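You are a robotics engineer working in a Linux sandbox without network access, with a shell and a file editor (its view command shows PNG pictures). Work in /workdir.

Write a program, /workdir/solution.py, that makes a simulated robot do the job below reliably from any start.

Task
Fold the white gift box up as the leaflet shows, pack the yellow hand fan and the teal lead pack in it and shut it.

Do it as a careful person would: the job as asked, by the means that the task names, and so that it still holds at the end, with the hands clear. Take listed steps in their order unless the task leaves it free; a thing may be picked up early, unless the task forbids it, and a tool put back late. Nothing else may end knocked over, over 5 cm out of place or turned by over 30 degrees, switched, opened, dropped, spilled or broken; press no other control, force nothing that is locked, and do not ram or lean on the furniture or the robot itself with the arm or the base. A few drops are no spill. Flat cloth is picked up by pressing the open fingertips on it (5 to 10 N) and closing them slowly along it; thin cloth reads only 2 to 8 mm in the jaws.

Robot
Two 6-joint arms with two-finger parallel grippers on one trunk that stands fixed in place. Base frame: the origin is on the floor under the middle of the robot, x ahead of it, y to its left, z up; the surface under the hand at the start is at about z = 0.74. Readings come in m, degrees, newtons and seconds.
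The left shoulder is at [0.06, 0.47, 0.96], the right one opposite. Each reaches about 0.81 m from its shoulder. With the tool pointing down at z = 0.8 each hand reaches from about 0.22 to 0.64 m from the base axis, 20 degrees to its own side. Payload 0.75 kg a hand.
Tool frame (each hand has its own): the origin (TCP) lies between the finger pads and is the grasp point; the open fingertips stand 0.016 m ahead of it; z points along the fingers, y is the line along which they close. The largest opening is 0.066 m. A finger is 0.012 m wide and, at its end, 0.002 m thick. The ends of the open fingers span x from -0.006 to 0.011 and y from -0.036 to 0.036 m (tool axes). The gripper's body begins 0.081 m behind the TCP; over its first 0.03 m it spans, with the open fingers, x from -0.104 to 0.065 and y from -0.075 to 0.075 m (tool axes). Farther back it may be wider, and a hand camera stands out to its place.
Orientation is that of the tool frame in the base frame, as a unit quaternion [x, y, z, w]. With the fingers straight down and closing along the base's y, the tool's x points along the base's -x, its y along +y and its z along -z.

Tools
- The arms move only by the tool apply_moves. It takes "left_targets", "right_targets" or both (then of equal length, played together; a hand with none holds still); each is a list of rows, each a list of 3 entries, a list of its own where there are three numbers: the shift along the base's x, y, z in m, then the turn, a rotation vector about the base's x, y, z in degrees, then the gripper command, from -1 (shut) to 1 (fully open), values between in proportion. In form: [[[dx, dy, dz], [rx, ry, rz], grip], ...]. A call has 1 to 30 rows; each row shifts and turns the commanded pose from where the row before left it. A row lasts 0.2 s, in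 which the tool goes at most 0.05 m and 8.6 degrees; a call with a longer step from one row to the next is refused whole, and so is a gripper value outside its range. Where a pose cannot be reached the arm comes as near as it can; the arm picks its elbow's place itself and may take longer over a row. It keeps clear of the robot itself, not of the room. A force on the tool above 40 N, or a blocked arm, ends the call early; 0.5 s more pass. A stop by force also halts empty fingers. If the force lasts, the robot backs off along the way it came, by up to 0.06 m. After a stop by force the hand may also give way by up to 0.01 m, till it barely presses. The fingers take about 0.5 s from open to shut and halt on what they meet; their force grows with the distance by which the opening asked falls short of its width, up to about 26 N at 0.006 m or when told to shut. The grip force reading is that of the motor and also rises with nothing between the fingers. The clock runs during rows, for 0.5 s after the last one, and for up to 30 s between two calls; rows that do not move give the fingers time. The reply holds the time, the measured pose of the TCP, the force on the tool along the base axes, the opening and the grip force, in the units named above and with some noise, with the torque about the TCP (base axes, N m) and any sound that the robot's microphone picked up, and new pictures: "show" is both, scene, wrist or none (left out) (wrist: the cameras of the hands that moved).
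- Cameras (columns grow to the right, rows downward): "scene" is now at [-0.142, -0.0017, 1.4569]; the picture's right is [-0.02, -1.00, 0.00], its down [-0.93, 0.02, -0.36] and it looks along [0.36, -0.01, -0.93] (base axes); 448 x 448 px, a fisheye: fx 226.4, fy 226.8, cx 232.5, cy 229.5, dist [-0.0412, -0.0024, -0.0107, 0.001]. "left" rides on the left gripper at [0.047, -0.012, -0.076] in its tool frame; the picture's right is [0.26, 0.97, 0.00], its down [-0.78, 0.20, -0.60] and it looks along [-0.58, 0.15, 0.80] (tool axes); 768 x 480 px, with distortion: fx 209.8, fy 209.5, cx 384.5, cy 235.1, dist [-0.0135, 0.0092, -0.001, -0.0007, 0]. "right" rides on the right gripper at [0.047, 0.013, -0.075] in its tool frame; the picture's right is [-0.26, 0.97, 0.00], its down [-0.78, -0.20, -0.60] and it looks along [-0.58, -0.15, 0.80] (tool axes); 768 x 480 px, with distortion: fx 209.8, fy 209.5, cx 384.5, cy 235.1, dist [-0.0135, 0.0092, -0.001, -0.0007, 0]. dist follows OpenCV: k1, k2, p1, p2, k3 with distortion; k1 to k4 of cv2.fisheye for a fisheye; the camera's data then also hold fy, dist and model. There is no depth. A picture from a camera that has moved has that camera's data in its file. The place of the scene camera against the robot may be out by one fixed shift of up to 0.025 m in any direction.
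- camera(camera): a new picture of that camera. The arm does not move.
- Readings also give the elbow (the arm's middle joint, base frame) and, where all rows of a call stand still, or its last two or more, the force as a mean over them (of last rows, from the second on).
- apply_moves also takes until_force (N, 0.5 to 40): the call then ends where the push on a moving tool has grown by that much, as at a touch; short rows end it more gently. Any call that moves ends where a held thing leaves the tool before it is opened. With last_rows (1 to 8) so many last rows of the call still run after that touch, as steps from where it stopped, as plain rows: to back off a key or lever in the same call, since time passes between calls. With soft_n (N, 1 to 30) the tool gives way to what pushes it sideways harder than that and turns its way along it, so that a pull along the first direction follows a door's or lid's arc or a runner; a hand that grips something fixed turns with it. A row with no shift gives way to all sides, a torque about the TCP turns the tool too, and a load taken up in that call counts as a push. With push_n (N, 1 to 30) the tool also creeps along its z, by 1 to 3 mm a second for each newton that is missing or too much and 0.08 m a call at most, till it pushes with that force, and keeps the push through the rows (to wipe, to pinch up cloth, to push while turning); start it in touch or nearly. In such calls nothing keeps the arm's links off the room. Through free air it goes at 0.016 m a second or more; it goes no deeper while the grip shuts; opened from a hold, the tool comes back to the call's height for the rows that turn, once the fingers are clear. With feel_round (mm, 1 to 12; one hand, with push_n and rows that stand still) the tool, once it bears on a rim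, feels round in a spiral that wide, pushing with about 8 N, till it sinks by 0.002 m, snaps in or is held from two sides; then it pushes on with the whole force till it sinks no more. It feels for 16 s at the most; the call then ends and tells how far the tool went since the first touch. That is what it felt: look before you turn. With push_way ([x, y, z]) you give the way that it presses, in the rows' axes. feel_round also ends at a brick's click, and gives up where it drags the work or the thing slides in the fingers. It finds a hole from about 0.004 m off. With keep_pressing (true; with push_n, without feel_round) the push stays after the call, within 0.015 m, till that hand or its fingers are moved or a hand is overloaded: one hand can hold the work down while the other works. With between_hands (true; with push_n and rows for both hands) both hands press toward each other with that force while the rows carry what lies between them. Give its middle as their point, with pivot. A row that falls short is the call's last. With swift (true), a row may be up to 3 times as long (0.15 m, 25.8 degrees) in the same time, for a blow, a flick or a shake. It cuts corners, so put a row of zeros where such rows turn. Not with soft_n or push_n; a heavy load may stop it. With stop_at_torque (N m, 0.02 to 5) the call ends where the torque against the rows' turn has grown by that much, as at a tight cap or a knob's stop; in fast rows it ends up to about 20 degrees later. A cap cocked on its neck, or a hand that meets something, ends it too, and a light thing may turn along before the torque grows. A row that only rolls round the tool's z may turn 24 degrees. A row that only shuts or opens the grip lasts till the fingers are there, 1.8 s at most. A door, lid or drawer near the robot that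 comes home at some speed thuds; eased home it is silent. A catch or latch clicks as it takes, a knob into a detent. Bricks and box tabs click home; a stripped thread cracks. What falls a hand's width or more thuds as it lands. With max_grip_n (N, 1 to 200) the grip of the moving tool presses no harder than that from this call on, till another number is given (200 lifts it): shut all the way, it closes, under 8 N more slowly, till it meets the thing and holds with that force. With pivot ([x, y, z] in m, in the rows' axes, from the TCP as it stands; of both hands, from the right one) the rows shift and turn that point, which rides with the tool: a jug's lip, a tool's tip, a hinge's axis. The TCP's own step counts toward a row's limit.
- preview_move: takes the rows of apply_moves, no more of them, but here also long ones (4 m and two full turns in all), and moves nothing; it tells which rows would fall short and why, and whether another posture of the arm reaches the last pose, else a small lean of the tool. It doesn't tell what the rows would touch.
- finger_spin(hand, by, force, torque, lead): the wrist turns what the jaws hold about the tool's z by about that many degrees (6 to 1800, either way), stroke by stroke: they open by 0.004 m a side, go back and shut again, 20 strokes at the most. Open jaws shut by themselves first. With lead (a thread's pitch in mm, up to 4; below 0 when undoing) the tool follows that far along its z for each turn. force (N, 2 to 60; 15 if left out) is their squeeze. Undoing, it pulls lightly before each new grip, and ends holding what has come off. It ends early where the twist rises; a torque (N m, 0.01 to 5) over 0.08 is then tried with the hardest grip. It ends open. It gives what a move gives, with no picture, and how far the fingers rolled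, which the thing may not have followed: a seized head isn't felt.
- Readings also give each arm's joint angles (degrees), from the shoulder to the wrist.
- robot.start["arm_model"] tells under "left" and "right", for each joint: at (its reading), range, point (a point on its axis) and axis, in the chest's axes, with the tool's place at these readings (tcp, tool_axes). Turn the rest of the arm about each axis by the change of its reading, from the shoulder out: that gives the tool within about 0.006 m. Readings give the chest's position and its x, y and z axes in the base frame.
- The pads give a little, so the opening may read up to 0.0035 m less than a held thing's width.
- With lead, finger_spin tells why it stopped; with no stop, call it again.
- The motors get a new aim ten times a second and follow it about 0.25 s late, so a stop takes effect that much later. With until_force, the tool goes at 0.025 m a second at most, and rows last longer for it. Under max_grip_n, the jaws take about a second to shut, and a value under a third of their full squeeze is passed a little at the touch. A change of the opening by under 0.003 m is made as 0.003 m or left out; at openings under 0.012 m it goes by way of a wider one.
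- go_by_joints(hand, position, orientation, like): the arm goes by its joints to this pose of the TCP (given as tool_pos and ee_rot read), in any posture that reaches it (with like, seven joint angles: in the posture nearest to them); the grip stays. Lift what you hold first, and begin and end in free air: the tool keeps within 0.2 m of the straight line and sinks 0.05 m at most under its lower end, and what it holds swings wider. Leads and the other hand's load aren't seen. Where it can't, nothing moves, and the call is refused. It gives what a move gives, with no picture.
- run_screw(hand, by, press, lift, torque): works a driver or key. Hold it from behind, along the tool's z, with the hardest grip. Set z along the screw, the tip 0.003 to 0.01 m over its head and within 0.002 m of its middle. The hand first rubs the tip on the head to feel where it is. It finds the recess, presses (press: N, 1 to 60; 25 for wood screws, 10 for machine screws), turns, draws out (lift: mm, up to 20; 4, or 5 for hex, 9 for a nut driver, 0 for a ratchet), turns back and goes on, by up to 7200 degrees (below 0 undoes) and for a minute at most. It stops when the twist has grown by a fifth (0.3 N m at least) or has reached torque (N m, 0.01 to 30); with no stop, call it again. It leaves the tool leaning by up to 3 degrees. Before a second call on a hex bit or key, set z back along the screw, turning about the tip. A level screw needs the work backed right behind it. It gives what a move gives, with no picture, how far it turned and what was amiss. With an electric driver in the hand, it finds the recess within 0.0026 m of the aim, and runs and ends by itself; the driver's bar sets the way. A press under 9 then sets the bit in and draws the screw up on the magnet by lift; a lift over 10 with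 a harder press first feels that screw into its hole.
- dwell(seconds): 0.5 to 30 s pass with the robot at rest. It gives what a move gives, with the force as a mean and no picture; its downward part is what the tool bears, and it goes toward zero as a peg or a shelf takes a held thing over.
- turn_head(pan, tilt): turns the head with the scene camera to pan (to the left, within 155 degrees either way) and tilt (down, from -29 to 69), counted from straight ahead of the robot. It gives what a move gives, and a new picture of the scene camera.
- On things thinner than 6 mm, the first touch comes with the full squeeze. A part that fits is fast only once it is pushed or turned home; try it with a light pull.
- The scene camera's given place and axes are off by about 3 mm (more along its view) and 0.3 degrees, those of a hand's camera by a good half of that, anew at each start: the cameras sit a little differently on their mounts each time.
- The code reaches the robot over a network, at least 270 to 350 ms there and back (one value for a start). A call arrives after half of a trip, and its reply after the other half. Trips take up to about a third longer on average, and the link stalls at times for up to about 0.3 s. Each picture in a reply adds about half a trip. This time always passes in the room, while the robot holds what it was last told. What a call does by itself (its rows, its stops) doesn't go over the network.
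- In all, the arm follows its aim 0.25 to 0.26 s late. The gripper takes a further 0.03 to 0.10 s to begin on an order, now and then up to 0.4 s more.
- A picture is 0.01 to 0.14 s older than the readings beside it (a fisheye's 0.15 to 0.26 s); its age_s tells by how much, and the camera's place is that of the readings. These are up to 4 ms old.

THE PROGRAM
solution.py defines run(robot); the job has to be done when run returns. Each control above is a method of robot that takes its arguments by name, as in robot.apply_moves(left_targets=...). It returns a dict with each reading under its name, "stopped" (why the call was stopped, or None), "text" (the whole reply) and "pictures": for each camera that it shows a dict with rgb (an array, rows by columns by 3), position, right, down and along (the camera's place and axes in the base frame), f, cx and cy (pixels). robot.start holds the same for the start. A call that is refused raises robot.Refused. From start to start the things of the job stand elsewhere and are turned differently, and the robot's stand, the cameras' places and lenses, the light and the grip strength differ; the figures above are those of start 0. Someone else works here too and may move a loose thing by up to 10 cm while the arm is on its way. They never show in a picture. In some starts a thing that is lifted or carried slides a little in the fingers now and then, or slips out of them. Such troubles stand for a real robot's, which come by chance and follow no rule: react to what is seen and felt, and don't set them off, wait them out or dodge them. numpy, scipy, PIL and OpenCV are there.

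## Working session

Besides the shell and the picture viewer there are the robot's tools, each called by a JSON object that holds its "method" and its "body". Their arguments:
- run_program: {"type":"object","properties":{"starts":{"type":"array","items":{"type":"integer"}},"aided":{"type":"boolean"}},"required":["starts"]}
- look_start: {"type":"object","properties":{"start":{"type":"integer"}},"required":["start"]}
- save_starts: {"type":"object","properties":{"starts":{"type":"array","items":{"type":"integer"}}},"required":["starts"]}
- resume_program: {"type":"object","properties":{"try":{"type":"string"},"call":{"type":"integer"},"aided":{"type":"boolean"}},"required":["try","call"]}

Start 0 reads:
time_s: 0.0
left_tool_pos: [0.2865, 0.0446, 1.0516]
left_ee_rot: [0.0, 1.0, 0.006, -0.003]
left_ft_force: [-0.4, 0.3, -0.2]
left_moment: [-0.04, -0.01, 0.0]
left_width: 0.066
left_grip_force: 0.3
left_joint angles: [62.0, 27.0, 0.0, 53.3, 0.0, 100.6, 61.9]
left_elbow: [0.1488, 0.3028, 1.2001]
right_tool_pos: [0.346, -0.235, 1.0403]
right_ee_rot: [0.0, 1.0, -0.003, -0.004]
right_ft_force: [-0.3, 0.0, 0.6]
right_moment: [-0.02, 0.04, -0.02]
right_width: 0.066
right_grip_force: 0.1
right_joint angles: [39.4, 2.4, 0.0, 90.9, 0.1, 87.3, 39.3]
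right_elbow: [0.1162, -0.424, 1.257]
chest position: [0.0002, -0.0002, 0.9599]
chest axes: [[1.0, 0.0004, 0.0], [-0.0004, 1.0, 0.0], [0.0, 0.0, 1.0]]
head pan, tilt: [-1.4, 68.8]
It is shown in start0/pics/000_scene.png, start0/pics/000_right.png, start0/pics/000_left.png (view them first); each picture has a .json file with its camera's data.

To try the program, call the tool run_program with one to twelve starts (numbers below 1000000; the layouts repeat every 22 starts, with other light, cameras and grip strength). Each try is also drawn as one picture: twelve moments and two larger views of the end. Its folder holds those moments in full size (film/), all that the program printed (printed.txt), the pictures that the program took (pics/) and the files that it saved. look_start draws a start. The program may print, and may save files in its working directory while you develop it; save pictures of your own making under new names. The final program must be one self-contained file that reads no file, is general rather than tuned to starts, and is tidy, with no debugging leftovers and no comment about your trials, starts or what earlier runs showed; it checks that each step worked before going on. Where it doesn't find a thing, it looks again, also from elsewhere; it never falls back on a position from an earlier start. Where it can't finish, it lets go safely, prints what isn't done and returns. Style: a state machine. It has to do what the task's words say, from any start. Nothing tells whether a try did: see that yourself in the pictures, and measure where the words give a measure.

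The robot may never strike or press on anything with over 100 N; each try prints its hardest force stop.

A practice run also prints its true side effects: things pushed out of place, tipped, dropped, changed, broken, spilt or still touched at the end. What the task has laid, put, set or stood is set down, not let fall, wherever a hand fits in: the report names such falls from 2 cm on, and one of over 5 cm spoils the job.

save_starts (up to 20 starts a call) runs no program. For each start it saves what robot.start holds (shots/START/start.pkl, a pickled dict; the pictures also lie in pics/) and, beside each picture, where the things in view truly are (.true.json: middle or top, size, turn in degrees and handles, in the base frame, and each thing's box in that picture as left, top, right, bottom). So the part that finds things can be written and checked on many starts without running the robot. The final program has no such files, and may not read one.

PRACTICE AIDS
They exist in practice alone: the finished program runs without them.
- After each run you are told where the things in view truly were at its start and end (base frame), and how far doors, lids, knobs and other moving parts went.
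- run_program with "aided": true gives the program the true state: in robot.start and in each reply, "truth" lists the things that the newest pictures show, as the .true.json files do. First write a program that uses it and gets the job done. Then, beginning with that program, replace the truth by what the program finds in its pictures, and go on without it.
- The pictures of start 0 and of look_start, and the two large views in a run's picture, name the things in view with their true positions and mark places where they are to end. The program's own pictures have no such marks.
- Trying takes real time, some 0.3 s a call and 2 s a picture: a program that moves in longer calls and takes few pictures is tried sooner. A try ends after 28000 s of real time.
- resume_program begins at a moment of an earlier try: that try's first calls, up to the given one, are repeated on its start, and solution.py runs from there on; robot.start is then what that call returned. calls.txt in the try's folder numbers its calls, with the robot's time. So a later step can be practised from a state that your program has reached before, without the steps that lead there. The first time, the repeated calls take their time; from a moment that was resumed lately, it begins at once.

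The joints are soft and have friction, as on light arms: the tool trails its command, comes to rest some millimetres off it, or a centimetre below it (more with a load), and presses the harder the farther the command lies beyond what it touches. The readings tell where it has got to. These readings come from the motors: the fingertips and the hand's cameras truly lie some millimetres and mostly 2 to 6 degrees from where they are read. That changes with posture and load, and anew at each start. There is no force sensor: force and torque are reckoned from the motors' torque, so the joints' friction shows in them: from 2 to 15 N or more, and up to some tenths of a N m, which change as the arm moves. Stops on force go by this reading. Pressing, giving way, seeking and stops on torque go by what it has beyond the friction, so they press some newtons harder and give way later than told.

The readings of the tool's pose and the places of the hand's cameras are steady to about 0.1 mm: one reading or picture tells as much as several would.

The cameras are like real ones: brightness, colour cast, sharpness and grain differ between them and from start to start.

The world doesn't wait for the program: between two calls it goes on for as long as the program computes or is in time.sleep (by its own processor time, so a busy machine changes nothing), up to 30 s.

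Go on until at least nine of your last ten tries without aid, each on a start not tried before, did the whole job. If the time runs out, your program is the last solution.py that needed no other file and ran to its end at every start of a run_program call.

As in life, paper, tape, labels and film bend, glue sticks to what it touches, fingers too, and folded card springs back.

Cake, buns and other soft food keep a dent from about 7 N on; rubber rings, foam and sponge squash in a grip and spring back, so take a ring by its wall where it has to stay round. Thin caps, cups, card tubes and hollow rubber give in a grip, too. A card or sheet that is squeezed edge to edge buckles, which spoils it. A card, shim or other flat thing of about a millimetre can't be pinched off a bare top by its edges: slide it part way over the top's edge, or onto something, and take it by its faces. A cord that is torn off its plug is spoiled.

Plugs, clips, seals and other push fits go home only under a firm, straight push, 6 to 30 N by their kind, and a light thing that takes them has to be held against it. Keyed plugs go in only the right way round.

```bash
cd /workdir; ls -laR . | head -60; cat start0/pics/*.json; nproc; free -g; python3 -c "import cv2, scipy, numpy; print(cv2.__version__, scipy.__version__, numpy.__version__)"
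```

```text
.:
total 16
drwxr-xr-x  4 agent agent 4096 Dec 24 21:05 .
drwxr-xr-x 22 root  root  4096 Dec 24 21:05 ..
drwxr-xr-x  2 agent agent 4096 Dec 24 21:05 pics
drwxr-xr-x  3 agent agent 4096 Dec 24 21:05 start0

./pics:
total 8
drwxr-xr-x 2 agent agent 4096 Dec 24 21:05 .
drwxr-xr-x 4 agent agent 4096 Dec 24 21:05 ..

./start0:
total 12
drwxr-xr-x 3 agent agent 4096 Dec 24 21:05 .
drwxr-xr-x 4 agent agent 4096 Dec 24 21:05 ..
drwxr-xr-x 2 agent agent 4096 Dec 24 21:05 pics

./start0/pics:
total 1336
drwxr-xr-x 2 agent agent   4096 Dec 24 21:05 .
drwxr-xr-x 3 agent agent   4096 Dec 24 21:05 ..
-rw-r--r-- 1 agent agent    273 Jan  1  1970 000_left.json
-rw-r--r-- 1 agent agent 560398 Jan  1  1970 000_left.png
-rw-r--r-- 1 agent agent    276 Jan  1  1970 000_right.json
-rw-r--r-- 1 agent agent 471736 Jan  1  1970 000_right.png
-rw-r--r-- 1 agent agent    275 Jan  1  1970 000_scene.json
-rw-r--r-- 1 agent agent 310416 Jan  1  1970 000_scene.png
{"position": [0.2403, 0.0313, 1.1263], "right": [-0.253, 0.9674, 0.0135], "down": [0.78, 0.1957, 0.5944], "along": [0.5723, 0.161, -0.8041], "f": 209.8, "cx": 384.5, "cy": 235.1, "fy": 209.5, "dist": [-0.0135, 0.0092, -0.001, -0.0007, 0], "model": "radial", "age_s": 0.026}{"position": [0.2998, -0.2218, 1.1152], "right": [0.2573, 0.9663, -0.008], "down": [0.78, -0.2028, 0.5921], "along": [0.5704, -0.1586, -0.8059], "f": 209.8, "cx": 384.5, "cy": 235.1, "fy": 209.5, "dist": [-0.0135, 0.0092, -0.001, -0.0007, 0], "model": "radial", "age_s": 0.04}{"position": [-0.142, -0.0017, 1.4569], "right": [-0.0248, -0.9997, 0.0], "down": [-0.9318, 0.0231, -0.3624], "along": [0.3622, -0.009, -0.932], "f": 226.4, "cx": 232.5, "cy": 229.5, "fy": 226.8, "dist": [-0.0412, -0.0024, -0.0107, 0.001], "model": "fisheye", "age_s": 0.174}2
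               total        used        free      shared  buff/cache   available
Mem:               3           0           3           0           0           3
Swap:              0           0           0
4.12.0 1.16.1 2.3.5
```

View /workdir/start0/pics/000_scene.png

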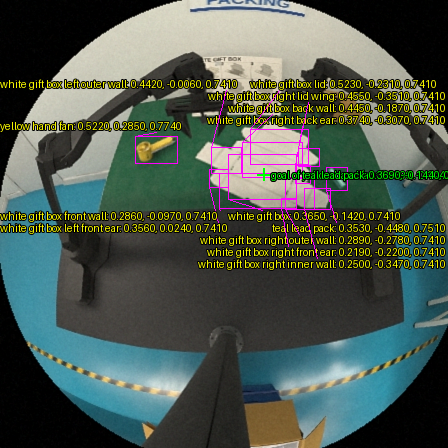

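View /workdir/start0/pics/000_right.png

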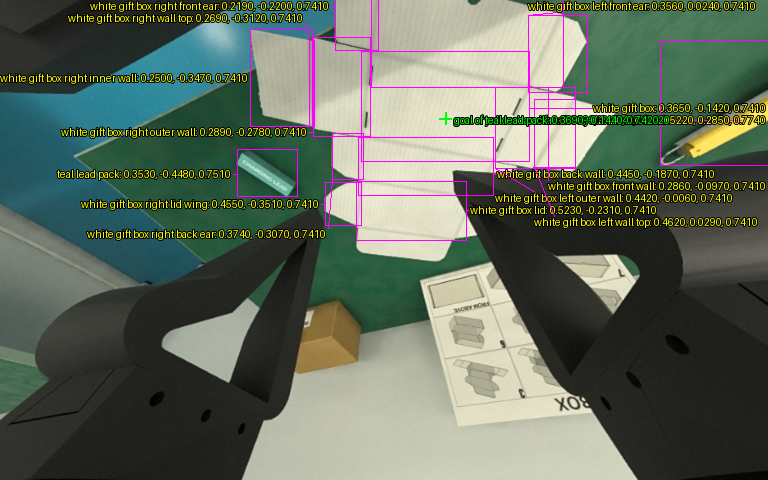

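View /workdir/start0/pics/000_left.png

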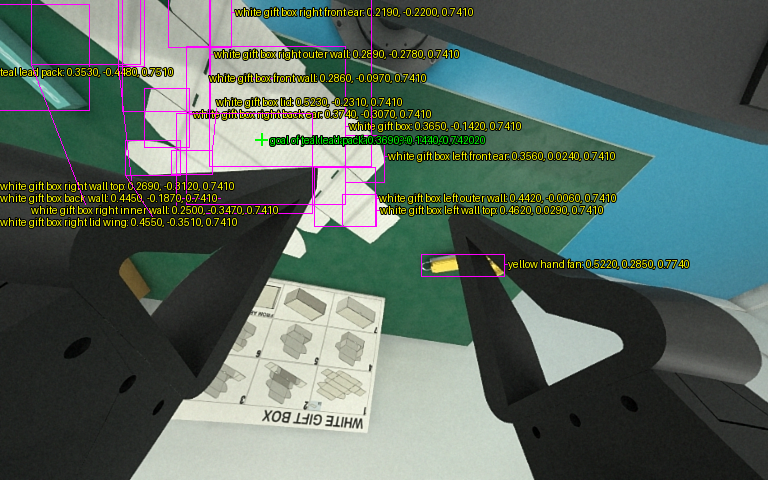

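{"method": "save_starts", "body": {"starts": [0,1,2,3,4,5,6,7,8,9,10,11,12,13,14,15,16,17,18,19]}}

```text
shots/0: start.pkl, pics/000_scene.true.json, pics/000_right.true.json, pics/000_left.true.json
shots/1: start.pkl, pics/000_scene.true.json, pics/000_right.true.json, pics/000_left.true.json
shots/2: start.pkl, pics/000_scene.true.json, pics/000_right.true.json, pics/000_left.true.json
shots/3: start.pkl, pics/000_scene.true.json, pics/000_right.true.json, pics/000_left.true.json
shots/4: start.pkl, pics/000_scene.true.json, pics/000_right.true.json, pics/000_left.true.json
shots/5: start.pkl, pics/000_scene.true.json, pics/000_right.true.json, pics/000_left.true.json
shots/6: start.pkl, pics/000_scene.true.json, pics/000_right.true.json, pics/000_left.true.json
shots/7: start.pkl, pics/000_scene.true.json, pics/000_right.true.json, pics/000_left.true.json
shots/8: start.pkl, pics/000_scene.true.json, pics/000_right.true.json, pics/000_left.true.json
shots/9: start.pkl, pics/000_scene.true.json, pics/000_right.true.json, pics/000_left.true.json
shots/10: start.pkl, pics/000_scene.true.json, pics/000_right.true.json, pics/000_left.true.json
shots/11: start.pkl, pics/000_scene.true.json, pics/000_right.true.json, pics/000_left.true.json
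shots/12: start.pkl, pics/000_scene.true.json, pics/000_right.true.json, pics/000_left.true.json
shots/13: start.pkl, pics/000_scene.true.json, pics/000_right.true.json, pics/000_left.true.json
shots/14: start.pkl, pics/000_scene.true.json, pics/000_right.true.json, pics/000_left.true.json
shots/15: start.pkl, pics/000_scene.true.json, pics/000_right.true.json, pics/000_left.true.json
shots/16: start.pkl, pics/000_scene.true.json, pics/000_right.true.json, pics/000_left.true.json
shots/17: start.pkl, pics/000_scene.true.json, pics/000_right.true.json, pics/000_left.true.json
shots/18: start.pkl, pics/000_scene.true.json, pics/000_right.true.json, pics/000_left.true.json
shots/19: start.pkl, pics/000_scene.true.json, pics/000_right.true.json, pics/000_left.true.json
```

{"method": "save_starts", "body": {"starts": [20,21]}}

```text
shots/20: start.pkl, pics/000_scene.true.json, pics/000_right.true.json, pics/000_left.true.json
shots/21: start.pkl, pics/000_scene.true.json, pics/000_right.true.json, pics/000_left.true.json
```

```bash
cd /workdir; cat shots/0/pics/000_scene.true.json | python3 -m json.tool | tr -d ' \n' | sed 's/},{/},\n{/g'; echo; python3 -c "
import pickle,pprint
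s=pickle.load(open('shots/0/start.pkl','rb'))
for k,v in s.items():
    if k=='pictures':
        for c,p in v.items(): print(c,{a:(b if a!='rgb' else b.shape) for a,b in p.items()})
    else:
        print(k,':'); pprint.pprint(v,width=200)
"
```

```text
{"time_s":0.0,"things":[{"name":"whitegiftbox","centre":[0.365,-0.142,0.741],"size":[0.236,0.107,0.002],"yaw":-119.0,"tilt":0,"foot_top_z":[0.74,0.742],"box":[228,154,296,199]},
{"name":"yellowhandfan","centre":[0.522,0.285,0.774],"size":[0.188,0.06,0.067],"yaw":-55.0,"tilt":0,"foot_top_z":[0.74,0.807],"box":[135,136,177,163]},
{"name":"whitegiftboxinside","top":[0.369,-0.144,0.742],"size":[0.197,0.081],"yaw":-119.0},
{"name":"tealleadpack","centre":[0.353,-0.448,0.751],"size":[0.09,0.024,0.022],"yaw":29.0,"tilt":0,"foot_top_z":[0.74,0.762],"box":[326,167,347,190]},
{"name":"whitegiftboxrightouterwall","centre":[0.289,-0.278,0.741],"moves":"turns","axis":[-0.87,0.49,0.0],"pivot":[0.307,-0.245,0.741],"now":-0.0,"shut_open":[90.0,0.0],"box":[285,178,314,209]},
{"name":"whitegiftboxrightbackear","centre":[0.374,-0.307,0.741],"handles":[[0.362,-0.321,0.741]],"moves":"turns","axis":[-0.87,0.49,0.0],"pivot":[0.388,-0.288,0.741],"now":0.0,"shut_open":[90.0,0.0],"box":[295,165,310,183]},
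{"name":"whitegiftboxrightwalltop","centre":[0.269,-0.312,0.741],"moves":"turns","axis":[-0.87,0.49,0.0],"pivot":[0.27,-0.31,0.741],"now":0.0,"shut_open":[90.0,0.0]},
{"name":"whitegiftboxbackwall","centre":[0.445,-0.187,0.741],"moves":"turns","axis":[-0.49,-0.87,0.0],"pivot":[0.412,-0.168,0.741],"now":-0.0,"shut_open":[90.0,0.0],"box":[242,142,302,177]},
{"name":"whitegiftboxleftfrontear","centre":[0.356,0.024,0.741],"handles":[[0.368,0.037,0.741]],"moves":"turns","axis":[0.87,-0.49,0.0],"pivot":[0.343,0.004,0.741],"now":-0.0,"shut_open":[90.0,0.0],"box":[209,169,228,187]},
{"name":"whitegiftboxrightfrontear","centre":[0.219,-0.22,0.741],"handles":[[0.213,-0.237,0.741]],"moves":"turns","axis":[-0.87,0.49,0.0],"pivot":[0.229,-0.198,0.741],"now":-0.0,"shut_open":[90.0,0.0],"box":[281,198,296,208]},
{"name":"whitegiftboxfrontwall","centre":[0.286,-0.097,0.741],"moves":"turns","axis":[0.49,0.87,0.0],"pivot":[0.319,-0.116,0.741],"now":-0.0,"shut_open":[90.0,0.0],"box":[219,173,285,208]},
{"name":"whitegiftboxrightinnerwall","centre":[0.25,-0.347,0.741],"handles":[[0.235,-0.372,0.741]],"moves":"turns","axis":[-0.87,0.49,0.0],"pivot":[0.268,-0.314,0.741],"now":0.0,"shut_open":[90.0,0.0],"box":[304,188,330,209]},
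{"name":"whitegiftboxrightlidwing","centre":[0.455,-0.351,0.741],"handles":[[0.448,-0.383,0.741]],"moves":"turns","axis":[-0.87,0.49,0.0],"pivot":[0.468,-0.326,0.741],"now":0.0,"shut_open":[90.0,0.0],"box":[298,148,319,166]},
{"name":"whitegiftboxlid","centre":[0.523,-0.231,0.741],"moves":"turns","axis":[-0.49,-0.87,0.0],"pivot":[0.477,-0.205,0.741],"now":-0.0,"shut_open":[90.0,0.0],"box":[250,129,308,164]},
{"name":"whitegiftboxleftouterwall","centre":[0.442,-0.006,0.741],"moves":"turns","axis":[0.87,-0.49,0.0],"pivot":[0.423,-0.039,0.741],"now":-0.0,"shut_open":[90.0,0.0],"box":[211,147,241,173]},
{"name":"whitegiftboxleftwalltop","centre":[0.462,0.029,0.741],"moves":"turns","axis":[0.87,-0.49,0.0],"pivot":[0.46,0.026,0.741],"now":0.0,"shut_open":[90.0,0.0]}]}
stopped :
None
text :
('time_s: 0.0\n'
 'left_tool_pos: [0.2865, 0.0446, 1.0516]\n'
 'left_ee_rot: [0.0, 1.0, 0.006, -0.003]\n'
 'left_ft_force: [-0.4, 0.3, -0.2]\n'
 'left_moment: [-0.04, -0.01, 0.0]\n'
 'left_width: 0.066\n'
 'left_grip_force: 0.3\n'
 'left_joint angles: [62.0, 27.0, 0.0, 53.3, 0.0, 100.6, 61.9]\n'
 'left_elbow: [0.1488, 0.3028, 1.2001]\n'
 'right_tool_pos: [0.346, -0.235, 1.0403]\n'
 'right_ee_rot: [0.0, 1.0, -0.003, -0.004]\n'
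 'right_ft_force: [-0.3, 0.0, 0.6]\n'
 'right_moment: [-0.02, 0.04, -0.02]\n'
 'right_width: 0.066\n'
 'right_grip_force: 0.1\n'
 'right_joint angles: [39.4, 2.4, 0.0, 90.9, 0.1, 87.3, 39.3]\n'
 'right_elbow: [0.1162, -0.424, 1.257]\n'
 'chest position: [0.0002, -0.0002, 0.9599]\n'
 'chest axes: [[1.0, 0.0004, 0.0], [-0.0004, 1.0, 0.0], [0.0, 0.0, 1.0]]\n'
 'head pan, tilt: [-1.4, 68.8]')
time_s :
0.0
left_tool_pos :
[0.2865, 0.0446, 1.0516]
left_ee_rot :
[0.0, 1.0, 0.006, -0.003]
left_ft_force :
[-0.4, 0.3, -0.2]
left_moment :
[-0.04, -0.01, 0.0]
left_width :
0.066
left_grip_force :
0.3
left_joint angles :
[62.0, 27.0, 0.0, 53.3, 0.0, 100.6, 61.9]
left_elbow :
[0.1488, 0.3028, 1.2001]
right_tool_pos :
[0.346, -0.235, 1.0403]
right_ee_rot :
[0.0, 1.0, -0.003, -0.004]
right_ft_force :
[-0.3, 0.0, 0.6]
right_moment :
[-0.02, 0.04, -0.02]
right_width :
0.066
right_grip_force :
0.1
right_joint angles :
[39.4, 2.4, 0.0, 90.9, 0.1, 87.3, 39.3]
right_elbow :
[0.1162, -0.424, 1.257]
chest position :
[0.0002, -0.0002, 0.9599]
chest axes :
[[1.0, 0.0004, 0.0], [-0.0004, 1.0, 0.0], [0.0, 0.0, 1.0]]
head pan, tilt :
[-1.4, 68.8]
scene {'position': array([-0.142 , -0.0017,  1.4569]), 'right': array([-0.0248, -0.9997,  0.    ]), 'down': array([-0.9318,  0.0231, -0.3624]), 'along': array([ 0.3622, -0.009 , -0.932 ]), 'f': 226.4, 'cx': 232.5, 'cy': 229.5, 'fy': 226.8, 'dist': array([-0.0412, -0.0024, -0.0107,  0.001 ]), 'model': 'fisheye', 'age_s': 0.174, 'rgb': (448, 448, 3)}
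right {'position': array([ 0.2998, -0.2218,  1.1152]), 'right': array([ 0.2573,  0.9663, -0.008 ]), 'down': array([ 0.78  , -0.2028,  0.5921]), 'along': array([ 0.5704, -0.1586, -0.8059]), 'f': 209.8, 'cx': 384.5, 'cy': 235.1, 'fy': 209.5, 'dist': array([-0.0135,  0.0092, -0.001 , -0.0007,  0.    ]), 'model': 'radial', 'age_s': 0.04, 'rgb': (480, 768, 3)}
left {'position': array([0.2403, 0.0313, 1.1263]), 'right': array([-0.253 ,  0.9674,  0.0135]), 'down': array([0.78  , 0.1957, 0.5944]), 'along': array([ 0.5723,  0.161 , -0.8041]), 'f': 209.8, 'cx': 384.5, 'cy': 235.1, 'fy': 209.5, 'dist': array([-0.0135,  0.0092, -0.001 , -0.0007,  0.    ]), 'model': 'radial', 'age_s': 0.026, 'rgb': (480, 768, 3)}
arm_model :
{'left': {'at': [61.98, 26.97, 0.0, 53.26, -0.01, 100.6, 61.87],
          'axis': [[0.0, 0.0, -1.0], [0.8828, 0.4698, 0.0], [0.0, 0.0, 0.0], [0.8828, 0.4698, 0.0], [-0.463, 0.87, -0.1697], [0.8828, 0.4698, 0.0002], [0.0066, -0.0129, 0.9999]],
          'point': [[0.06, 0.47, -0.048], [0.06, 0.47, 0.0], [0.06, 0.47, 0.0], [0.1489, 0.303, 0.2404], [0.2414, 0.129, 0.2743], [0.2877, 0.042, 0.2913], [0.287, 0.0434, 0.1865]],
          'range': [[-175.0, 175.0], [-104.0, 70.0], [0.0, 0.0], [2.0, 178.0], [-175.0, 175.0], [-105.0, 126.0], [-175.0, 175.0]],
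          'slides': [False, False, False, False, False, False, False],
          'tcp': [0.2865, 0.0446, 0.0915],
          'tool_axes': [[-1.0, 0.0011, 0.0059], [0.0012, 0.9999, 0.0129], [-0.0058, 0.0129, -0.9999]]},
 'right': {'at': [39.37, 2.42, 0.0, 90.87, 0.05, 87.28, 39.31],
           'axis': [[0.0, 0.0, 1.0], [-0.6343, 0.7731, 0.0], [0.0, 0.0, 0.0], [-0.6343, 0.7731, 0.0], [0.7718, 0.6333, -0.0574], [-0.6343, 0.7731, 0.0009], [-0.0082, -0.0056, -1.0]],
           'point': [[0.06, -0.47, -0.0481], [0.06, -0.47, 0.0], [0.06, -0.47, 0.0], [0.1158, -0.4242, 0.2972], [0.2702, -0.2976, 0.2857], [0.3473, -0.2342, 0.28], [0.3465, -0.2348, 0.1753]],
           'range': [[-175.0, 175.0], [-104.0, 70.0], [0.0, 0.0], [2.0, 178.0], [-175.0, 175.0], [-105.0, 126.0], [-175.0, 175.0]],
           'slides': [False, False, False, False, False, False, False],
           'tcp': [0.3458, -0.2354, 0.0803],
           'tool_axes': [[-1.0, -0.0002, 0.0074], [-0.0002, 1.0, -0.0056], [-0.0074, -0.0056, -1.0]]}}
```

```bash
cd /workdir; python3 -c "
from PIL import Image
import numpy as np
W=Image.new('RGB',(6*330,4*260))
for i in range(22):
    im=Image.open(f'shots/{i}/pics/000_scene.png').crop((60,20,390,280))
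    W.paste(im,((i%6)*330,(i//6)*260))
W.save('all_scene.png')
"
```

```text
(no output)
```

View /workdir/all_scene.png

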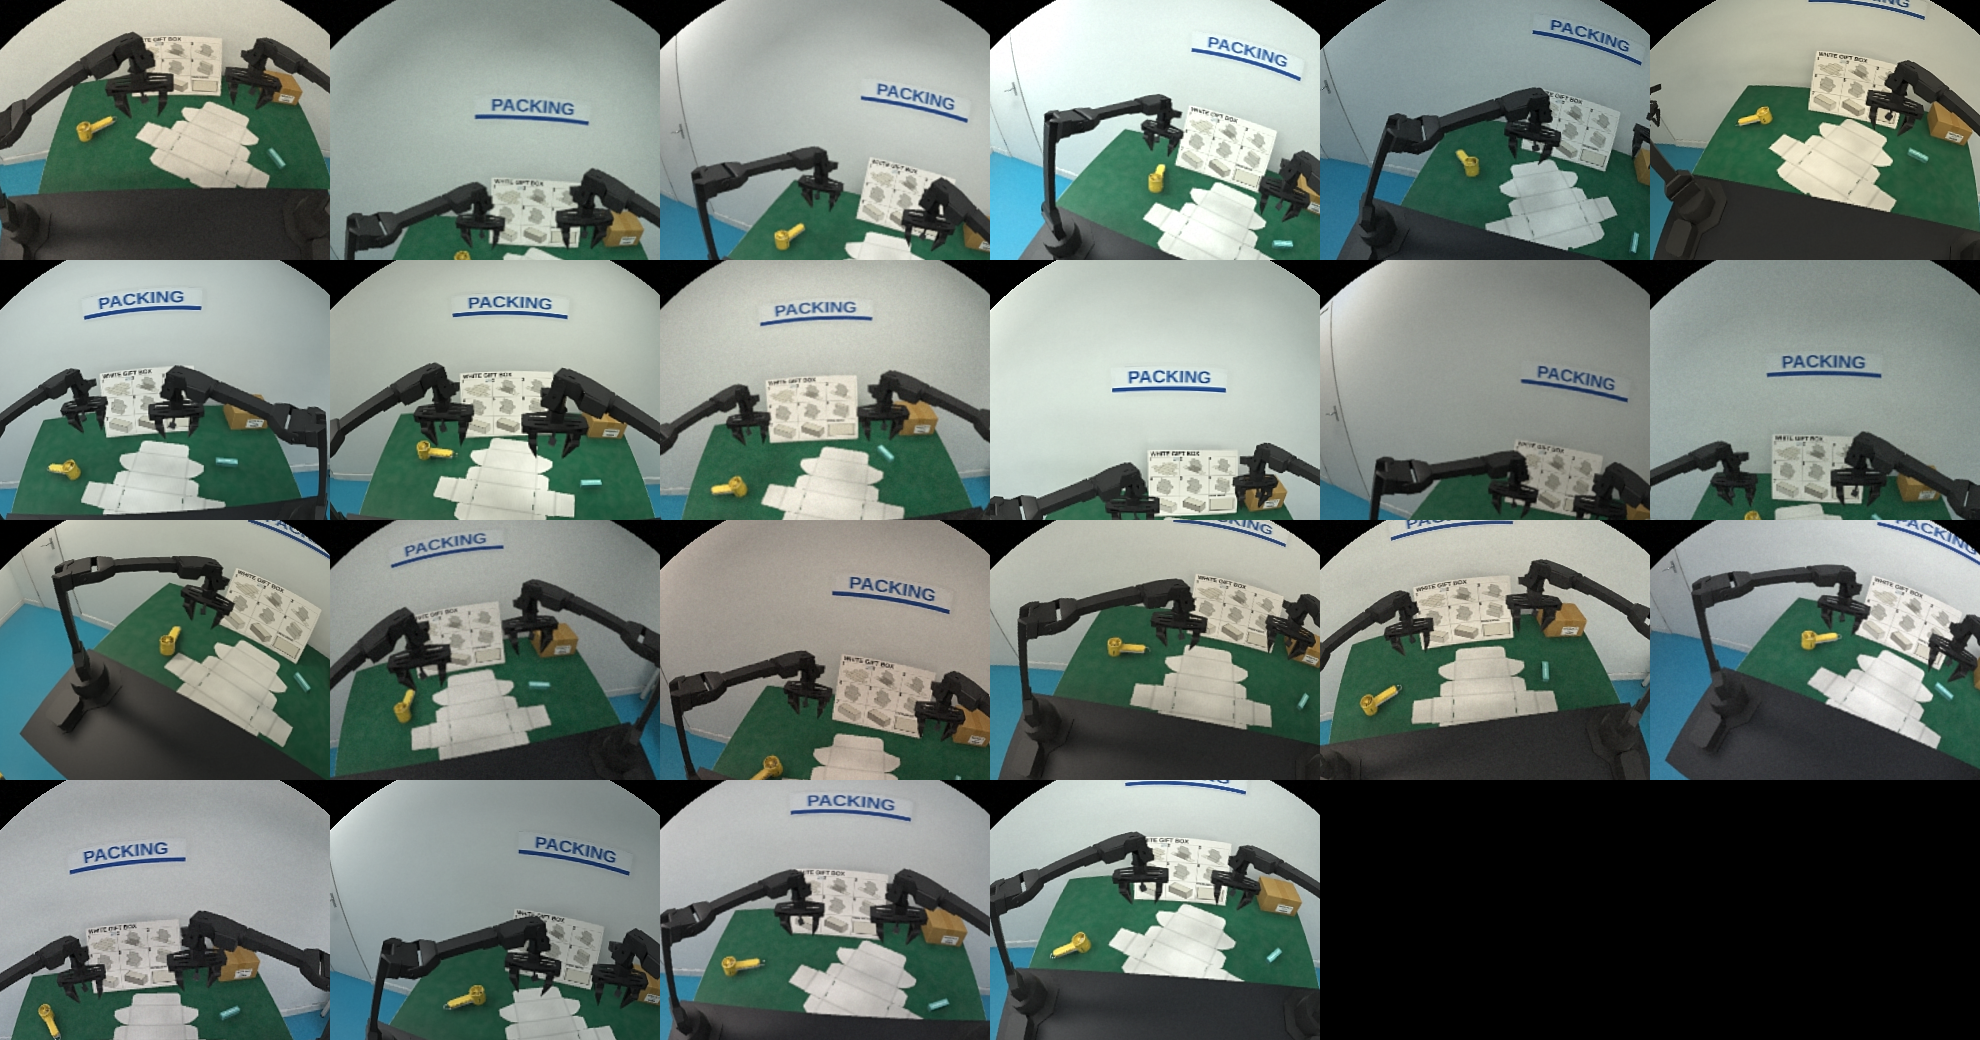

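```bash
cd /workdir; cat > tab.py <<'E'
import json,glob,numpy as np,pickle
names=set()
for i in range(22):
    T={}
    for f in glob.glob(f'shots/{i}/pics/*.true.json'):
        for t in json.load(open(f))['things']: T[t['name']]=t
    names|=set(T)
    b=T['white gift box']; f=T.get('yellow hand fan',{}); p=T.get('teal lead pack',{})
    print(i,b['centre'],b['size'],b['yaw'],'| fan',f.get('centre'),f.get('size'),f.get('yaw'),'| pack',p.get('centre'),p.get('size'),p.get('yaw'))
print(sorted(names))
E
python3 tab.py
```

```text
0 [0.365, -0.142, 0.741] [0.236, 0.107, 0.002] -119.0 | fan [0.522, 0.285, 0.774] [0.188, 0.06, 0.067] -55.0 | pack [0.353, -0.448, 0.751] [0.09, 0.024, 0.022] 29.0
1 [0.305, -0.015, 0.741] [0.236, 0.107, 0.002] -121.0 | fan [0.439, 0.25, 0.774] [0.188, 0.06, 0.067] 139.0 | pack [0.326, -0.32, 0.751] [0.09, 0.024, 0.022] -145.0
2 [0.312, 0.018, 0.741] [0.236, 0.107, 0.002] -86.0 | fan [0.448, 0.446, 0.774] [0.188, 0.06, 0.067] -15.0 | pack [0.44, -0.285, 0.751] [0.09, 0.024, 0.022] -155.0
3 [0.331, 0.029, 0.741] [0.236, 0.107, 0.002] -97.0 | fan [0.549, 0.343, 0.774] [0.188, 0.06, 0.067] 13.0 | pack [0.421, -0.259, 0.751] [0.09, 0.024, 0.022] 108.0
4 [0.338, -0.105, 0.741] [0.236, 0.107, 0.002] -60.0 | fan [0.51, 0.328, 0.774] [0.188, 0.06, 0.067] 47.0 | pack [0.312, -0.442, 0.751] [0.09, 0.024, 0.022] -11.0
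5 [0.341, 0.078, 0.741] [0.236, 0.107, 0.002] -114.0 | fan [0.553, 0.484, 0.774] [0.188, 0.06, 0.067] 107.0 | pack [0.51, -0.275, 0.751] [0.09, 0.024, 0.022] -106.0
6 [0.259, 0.034, 0.741] [0.236, 0.107, 0.002] -104.0 | fan [0.428, 0.422, 0.774] [0.188, 0.06, 0.067] 74.0 | pack [0.42, -0.283, 0.751] [0.09, 0.024, 0.022] 80.0
7 [0.337, 0.009, 0.741] [0.236, 0.107, 0.002] -99.0 | fan [0.54, 0.305, 0.774] [0.188, 0.06, 0.067] -92.0 | pack [0.391, -0.346, 0.751] [0.09, 0.024, 0.022] -88.0
8 [0.296, -0.035, 0.741] [0.236, 0.107, 0.002] -106.0 | fan [0.388, 0.401, 0.774] [0.188, 0.06, 0.067] 90.0 | pack [0.542, -0.295, 0.751] [0.09, 0.024, 0.022] -152.0
9 [0.299, -0.058, 0.741] [0.236, 0.107, 0.002] -105.0 | fan [0.451, 0.248, 0.774] [0.188, 0.06, 0.067] -67.0 | pack [0.295, -0.485, 0.751] [0.09, 0.024, 0.022] -116.0
10 [0.323, 0.002, 0.741] [0.236, 0.107, 0.002] -120.0 | fan [0.339, 0.397, 0.774] [0.188, 0.06, 0.067] 154.0 | pack [0.363, -0.354, 0.751] [0.09, 0.024, 0.022] -33.0
11 [0.291, 0.08, 0.741] [0.236, 0.107, 0.002] -77.0 | fan [0.433, 0.377, 0.774] [0.188, 0.06, 0.067] 113.0 | pack [0.486, -0.211, 0.751] [0.09, 0.024, 0.022] 34.0
12 [0.318, 0.058, 0.741] [0.236, 0.107, 0.002] -96.0 | fan [0.437, 0.383, 0.774] [0.188, 0.06, 0.067] 13.0 | pack [0.57, -0.195, 0.751] [0.09, 0.024, 0.022] 61.0
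13 [0.332, -0.047, 0.741] [0.236, 0.107, 0.002] -90.0 | fan [0.507, 0.245, 0.774] [0.188, 0.06, 0.067] -12.0 | pack [0.48, -0.331, 0.751] [0.09, 0.024, 0.022] 77.0
14 [0.254, 0.022, 0.741] [0.236, 0.107, 0.002] -85.0 | fan [0.25, 0.371, 0.774] [0.188, 0.06, 0.067] 147.0 | pack [0.374, -0.389, 0.751] [0.09, 0.024, 0.022] -11.0
15 [0.297, -0.046, 0.741] [0.236, 0.107, 0.002] -88.0 | fan [0.504, 0.304, 0.774] [0.188, 0.06, 0.067] -79.0 | pack [0.413, -0.484, 0.751] [0.09, 0.024, 0.022] 146.0
16 [0.283, -0.063, 0.741] [0.236, 0.107, 0.002] -94.0 | fan [0.38, 0.341, 0.774] [0.188, 0.06, 0.067] -58.0 | pack [0.405, -0.329, 0.751] [0.09, 0.024, 0.022] -14.0
17 [0.281, 0.018, 0.741] [0.236, 0.107, 0.002] -100.0 | fan [0.514, 0.338, 0.774] [0.188, 0.06, 0.067] -45.0 | pack [0.49, -0.234, 0.751] [0.09, 0.024, 0.022] 69.0
18 [0.287, -0.013, 0.741] [0.236, 0.107, 0.002] -96.0 | fan [0.45, 0.432, 0.774] [0.188, 0.06, 0.067] -149.0 | pack [0.424, -0.341, 0.751] [0.09, 0.024, 0.022] 107.0
19 [0.329, -0.056, 0.741] [0.236, 0.107, 0.002] -66.0 | fan [0.431, 0.339, 0.774] [0.188, 0.06, 0.067] 126.0 | pack [0.32, -0.406, 0.751] [0.09, 0.024, 0.022] 152.0
20 [0.282, -0.07, 0.741] [0.236, 0.107, 0.002] -114.0 | fan [0.406, 0.406, 0.774] [0.188, 0.06, 0.067] -71.0 | pack [0.278, -0.391, 0.751] [0.09, 0.024, 0.022] -70.0
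21 [0.286, -0.005, 0.741] [0.236, 0.107, 0.002] -113.0 | fan [0.312, 0.425, 0.774] [0.188, 0.06, 0.067] 110.0 | pack [0.352, -0.41, 0.751] [0.09, 0.024, 0.022] -48.0
['teal lead pack', 'white gift box', 'white gift box back wall', 'white gift box front wall', 'white gift box inside', 'white gift box left back ear', 'white gift box left front ear', 'white gift box left inner wall', 'white gift box left lid wing', 'white gift box left outer wall', 'white gift box left wall top', 'white gift box lid', 'white gift box right back ear', 'white gift box right front ear', 'white gift box right inner wall', 'white gift box right lid wing', 'white gift box right outer wall', 'white gift box right wall top', 'white gift box tuck flap', 'yellow hand fan']
```

```bash
cd /workdir; python3 -c "
from PIL import Image
import numpy as np
W=Image.new('RGB',(4*480,6*300))
for i in range(22):
    im=Image.open(f'shots/{i}/pics/000_left.png').rotate(180).resize((480,300))
    W.paste(im,((i%4)*480,(i//4)*300))
W.save('all_left.png')
"
```

```text
(no output)
```

View /workdir/all_left.png

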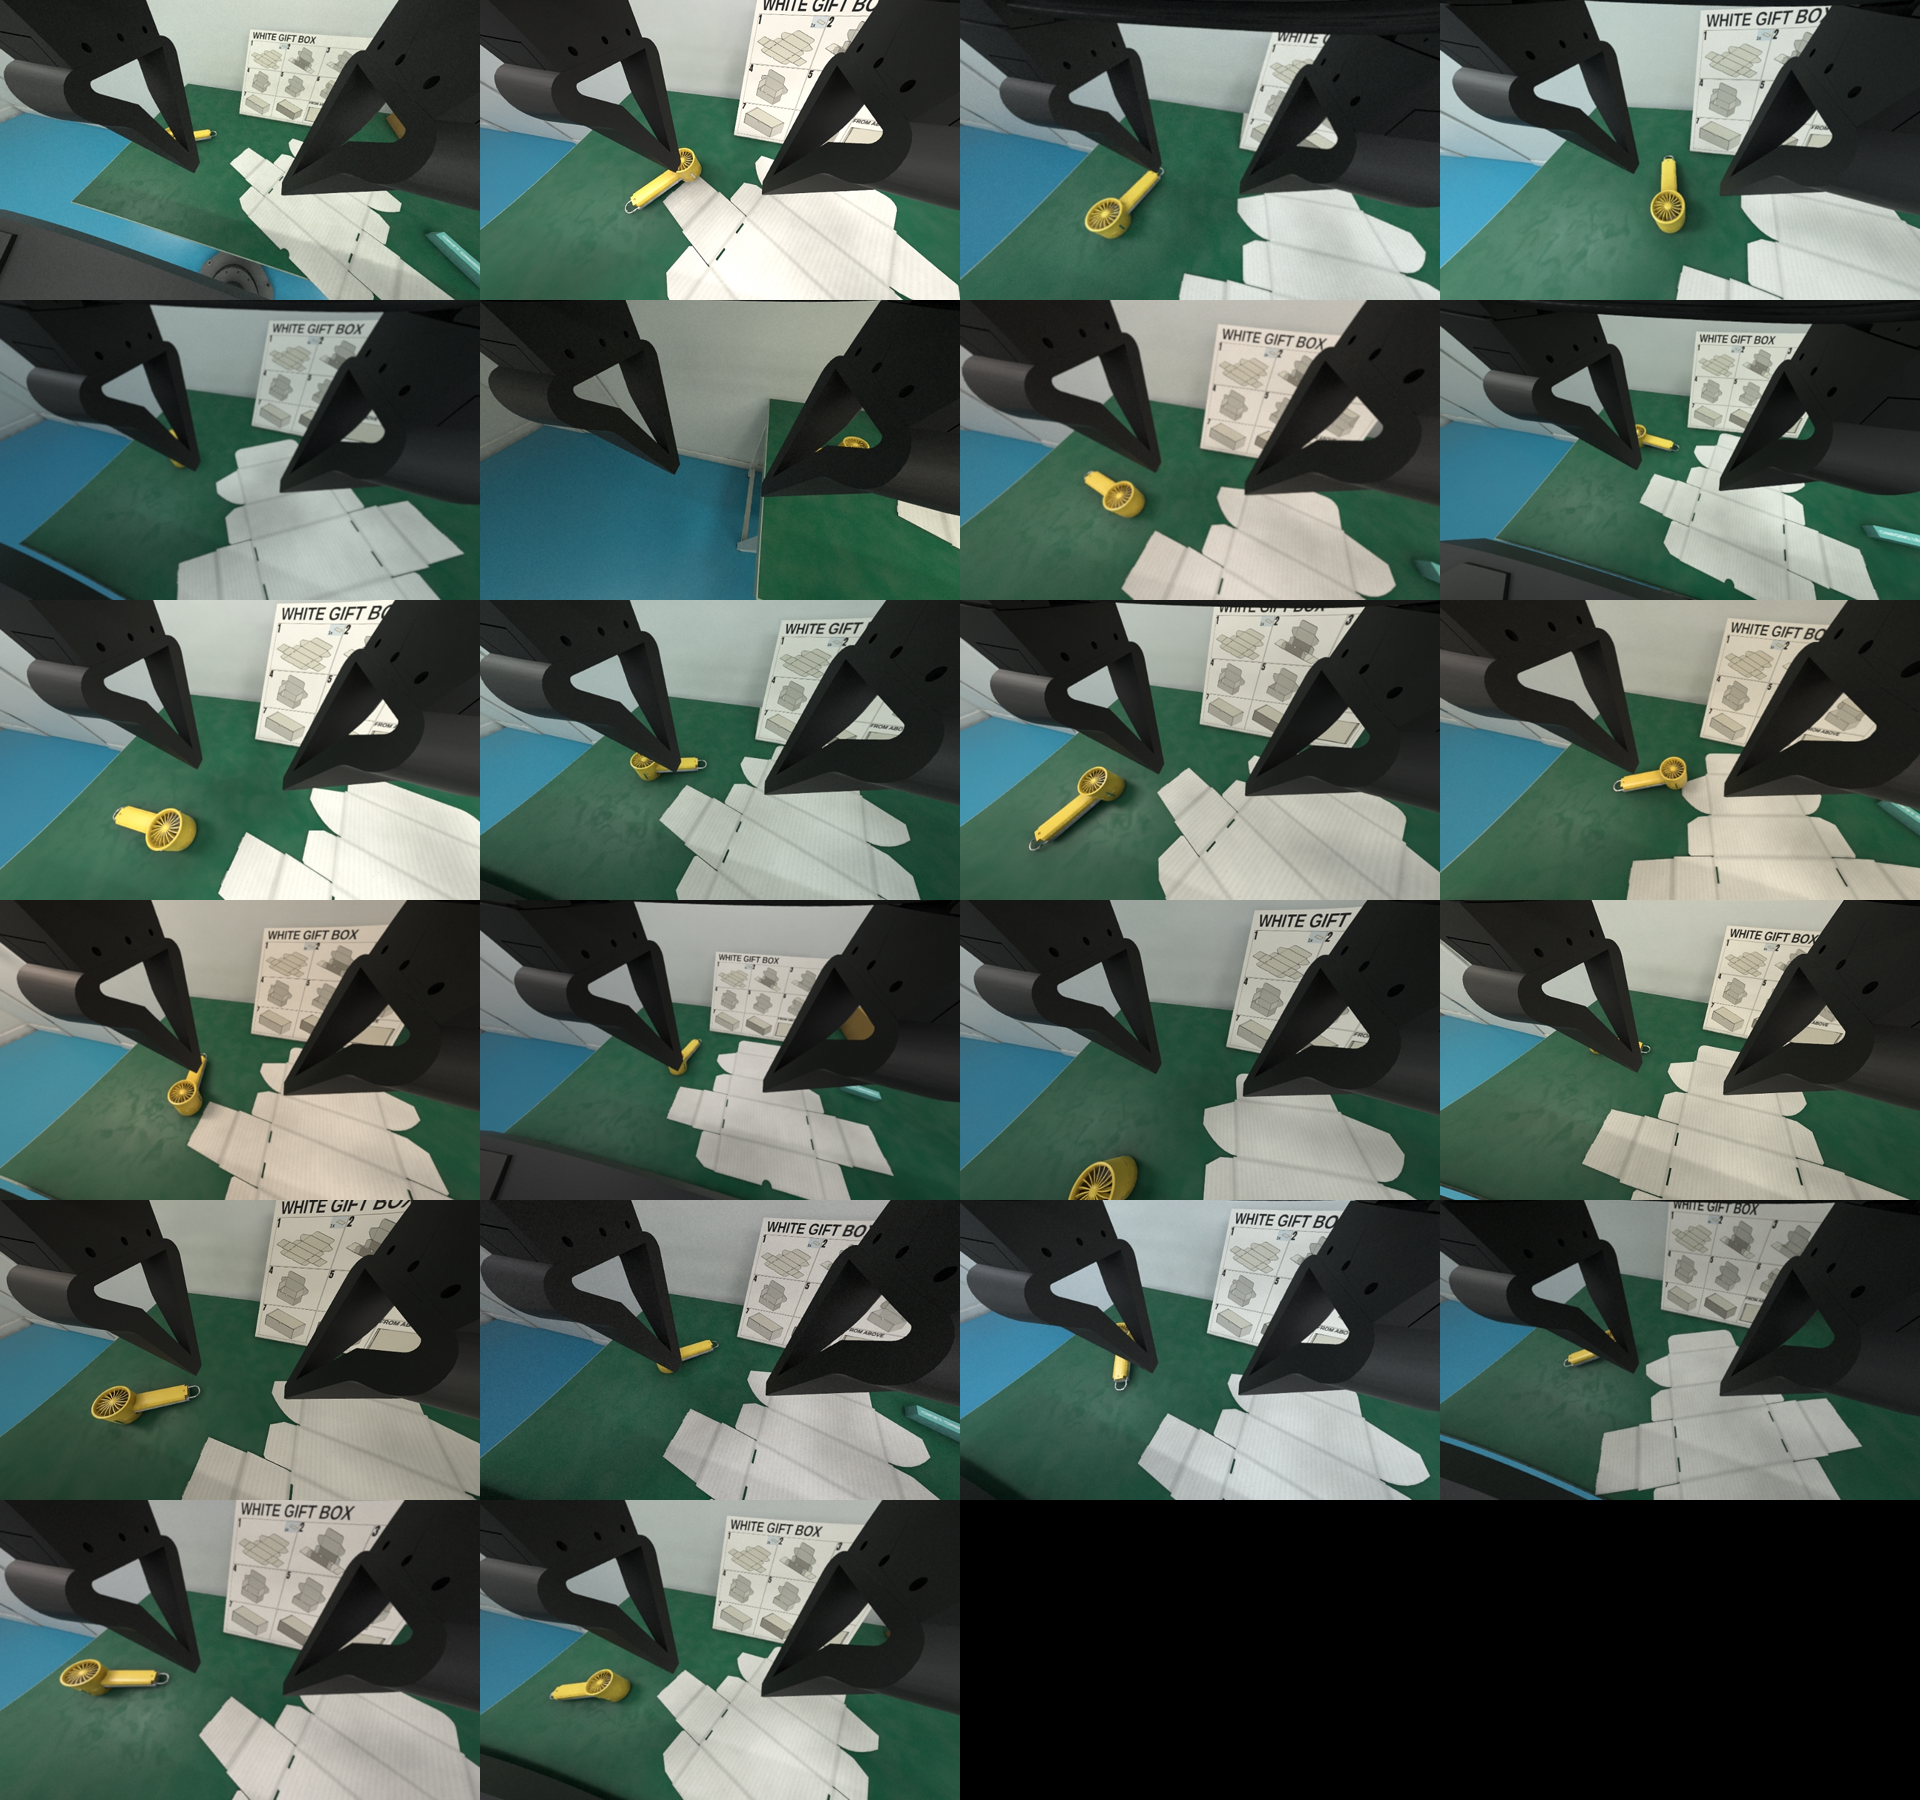

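```bash
cd /workdir; cat > geo.py <<'E'
import json,glob,numpy as np,pickle,collections
D=collections.defaultdict(list)
for i in range(22):
    T={}
    for f in glob.glob(f'shots/{i}/pics/*.true.json'):
        for t in json.load(open(f))['things']: T[t['name']]=t
    b=T['white gift box']; c=np.array(b['centre'])
    if 'white gift box lid' not in T: continue
    v=np.array(T['white gift box lid']['centre'])-c; a=np.arctan2(v[1],v[0])
    R=np.array([[np.cos(a),np.sin(a),0],[-np.sin(a),np.cos(a),0],[0,0,1]])
    for n,t in T.items():
        if 'gift box' not in n: continue
        for k in('centre','pivot','top'):
            if k in t: D[n,k].append(R@(np.array(t[k])-c))
        if 'handles' in t: D[n,'handle'].append(R@(np.array(t['handles'][0])-c))
        if 'axis' in t: D[n,'axis'].append(R@np.array(t['axis'])/1000); D[n,'so'].append(np.array(t['shut_open']+[t['now']])/1000)
for k in sorted(D): print(k,np.round(np.mean(D[k],0)*1000,1),np.round(np.std(D[k],0).max()*1000,1),len(D[k]))
E
python3 geo.py
```

```text
('white gift box', 'centre') [0. 0. 0.] 0.0 14
('white gift box back wall', 'axis') [ 0. -1.  0.] 0.0 14
('white gift box back wall', 'centre') [91.2  0.   0. ] 0.3 14
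('white gift box back wall', 'pivot') [53.6 -0.1  0. ] 0.3 14
('white gift box back wall', 'so') [90.  0.  0.] 0.0 14
('white gift box front wall', 'axis') [-0.  1.  0.] 0.0 6
('white gift box front wall', 'centre') [-90.5  -0.3   0. ] 0.4 6
('white gift box front wall', 'pivot') [-53.1  -0.3   0. ] 0.2 6
('white gift box front wall', 'so') [90.  0.  0.] 0.0 6
('white gift box inside', 'top') [ 4.  -0.2  1. ] 0.3 14
('white gift box left back ear', 'axis') [1. 0. 0.] 0.0 13
('white gift box left back ear', 'centre') [ 89.2 139.7   0. ] 0.5 13
('white gift box left back ear', 'handle') [ 85.3 157.3   0. ] 0.5 13
('white gift box left back ear', 'pivot') [ 91.3 115.8   0. ] 0.4 13
('white gift box left back ear', 'so') [90.  0.  0.] 0.0 13
('white gift box left front ear', 'axis') [ 1. -0.  0.] 0.0 8
('white gift box left front ear', 'centre') [-89.3 139.6   0. ] 0.5 8
('white gift box left front ear', 'handle') [-85.7 157.3   0. ] 0.6 8
('white gift box left front ear', 'pivot') [-91.3 115.9   0. ] 0.4 8
('white gift box left front ear', 'so') [90.  0.  0.] 0.0 8
('white gift box left inner wall', 'axis') [1. 0. 0.] 0.0 12
('white gift box left inner wall', 'centre') [ -0.3 235.    0. ] 0.7 12
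('white gift box left inner wall', 'handle') [ -0.3 264.3   0. ] 0.7 12
('white gift box left inner wall', 'pivot') [ -0.3 197.9   0. ] 0.5 12
('white gift box left inner wall', 'so') [90.  0.  0.] 0.0 12
('white gift box left lid wing', 'axis') [1. 0. 0.] 0.0 12
('white gift box left lid wing', 'centre') [180.7 138.3   0. ] 0.4 12
('white gift box left lid wing', 'handle') [190.  169.1   0. ] 0.5 12
('white gift box left lid wing', 'pivot') [180.1 110.    0. ] 0.5 12
('white gift box left lid wing', 'so') [90.  0.  0.] 0.0 12
('white gift box left outer wall', 'axis') [1. 0. 0.] 0.0 13
('white gift box left outer wall', 'centre') [-1.00e-01  1.56e+02  0.00e+00] 0.5 13
('white gift box left outer wall', 'pivot') [ -0.  118.1   0. ] 0.4 13
('white gift box left outer wall', 'so') [90.  0.  0.] 0.0 13
('white gift box left wall top', 'axis') [ 1. -0.  0.] 0.0 12
('white gift box left wall top', 'centre') [-1.000e-01  1.957e+02  0.000e+00] 0.5 12
('white gift box left wall top', 'pivot') [-1.000e-01  1.933e+02  0.000e+00] 0.4 12
('white gift box left wall top', 'so') [90.  0.  0.] 0.0 12
('white gift box lid', 'axis') [ 0. -1.  0.] 0.0 14
('white gift box lid', 'centre') [180.9   0.    0. ] 0.3 14
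('white gift box lid', 'pivot') [128.5  -0.    0. ] 0.3 14
('white gift box lid', 'so') [90.  0.  0.] 0.0 14
('white gift box right back ear', 'axis') [-1. -0.  0.] 0.0 12
('white gift box right back ear', 'centre') [  89.3 -139.8    0. ] 0.4 12
('white gift box right back ear', 'handle') [  85.5 -157.4    0. ] 0.4 12
('white gift box right back ear', 'pivot') [  91.6 -116.     0. ] 0.4 12
('white gift box right back ear', 'so') [90.  0.  0.] 0.0 12
('white gift box right front ear', 'axis') [-1. -0.  0.] 0.0 5
('white gift box right front ear', 'centre') [ -88.9 -140.1    0. ] 0.4 5
('white gift box right front ear', 'handle') [ -85.2 -157.8    0. ] 0.4 5
('white gift box right front ear', 'pivot') [ -91.3 -116.1    0. ] 0.6 5
('white gift box right front ear', 'so') [90.  0.  0.] 0.0 5
('white gift box right inner wall', 'axis') [-1. -0.  0.] 0.0 6
('white gift box right inner wall', 'centre') [   0.6 -235.2    0. ] 0.6 6
('white gift box right inner wall', 'handle') [ 2.000e-01 -2.648e+02  0.000e+00] 0.9 6
('white gift box right inner wall', 'pivot') [ 1.000e-01 -1.981e+02  0.000e+00] 0.5 6
('white gift box right inner wall', 'so') [90.  0.  0.] 0.0 6
('white gift box right lid wing', 'axis') [-1. -0.  0.] 0.0 9
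('white gift box right lid wing', 'centre') [ 181.  -138.2    0. ] 0.4 9
('white gift box right lid wing', 'handle') [ 190.3 -169.1    0. ] 0.5 9
('white gift box right lid wing', 'pivot') [ 180.2 -110.     0. ] 0.5 9
('white gift box right lid wing', 'so') [90.  0.  0.] 0.0 9
('white gift box right outer wall', 'axis') [-1. -0.  0.] 0.0 14
('white gift box right outer wall', 'centre') [   0.3 -156.2    0. ] 0.4 14
('white gift box right outer wall', 'pivot') [ 1.000e-01 -1.184e+02  0.000e+00] 0.4 14
('white gift box right outer wall', 'so') [90.  0.  0.] 0.0 14
('white gift box right wall top', 'axis') [-1. -0.  0.] 0.0 12
('white gift box right wall top', 'centre') [ 1.000e-01 -1.957e+02  0.000e+00] 0.5 12
('white gift box right wall top', 'pivot') [ 1.000e-01 -1.934e+02  0.000e+00] 0.6 12
('white gift box right wall top', 'so') [90.  0.  0.] 0.0 12
('white gift box tuck flap', 'axis') [ 0. -1.  0.] 0.0 6
('white gift box tuck flap', 'centre') [267.6   0.4   0. ] 0.4 6
('white gift box tuck flap', 'handle') [294.1   0.3   0. ] 0.3 6
('white gift box tuck flap', 'pivot') [233.1   0.3   0. ] 0.4 6
('white gift box tuck flap', 'so') [90.  0.  0.] 0.0 6
```

```bash
cd /workdir; mkdir -p dev; cat > solution.py <<'E'
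import numpy as np
from scipy.spatial.transform import Rotation as Rot
def run(robot):
    s=robot.start
    st={h:[np.array(s[h+'_tool_pos']),Rot.from_quat(s[h+'_ee_rot'])] for h in('left','right')}
    def go(h,p,R,g=1,show='none'):
        p0,R0=st[h]; p=np.array(p); rv=(R*R0.inv()).as_rotvec(degrees=True)
        n=int(max(np.linalg.norm(p-p0)/0.04,np.linalg.norm(rv)/8))+1
        rows=[[list((p-p0)/n),list(rv/n),g]]*n+[[[0,0,0],[0,0,0],g]]*2
        r=robot.apply_moves(**{h+'_targets':rows},show=show)
        st[h]=[p,R]
        print(r['text'])
        return r
    D=Rot.from_quat([0,1,0,0])
    go('right',[0.35,-0.40,1.05],D)
    go('left',[0.33,0.0,1.02],D,show='wrist')
    go('left',[0.45,0.0,0.92],D,show='wrist')
    go('left',[0.25,0.0,0.92],D,show='wrist')
    go('left',[0.25,0.2,0.92],D,show='wrist')
    go('left',[0.50,0.0,1.02],Rot.from_euler('y',-50,degrees=True)*D,show='wrist')
    go('left',[0.60,0.0,1.02],Rot.from_euler('y',-60,degrees=True)*D,show='wrist')
    go('left',[0.60,-0.1,1.02],Rot.from_euler('y',-60,degrees=True)*D,show='both')
E
```

```text
(no output)
```

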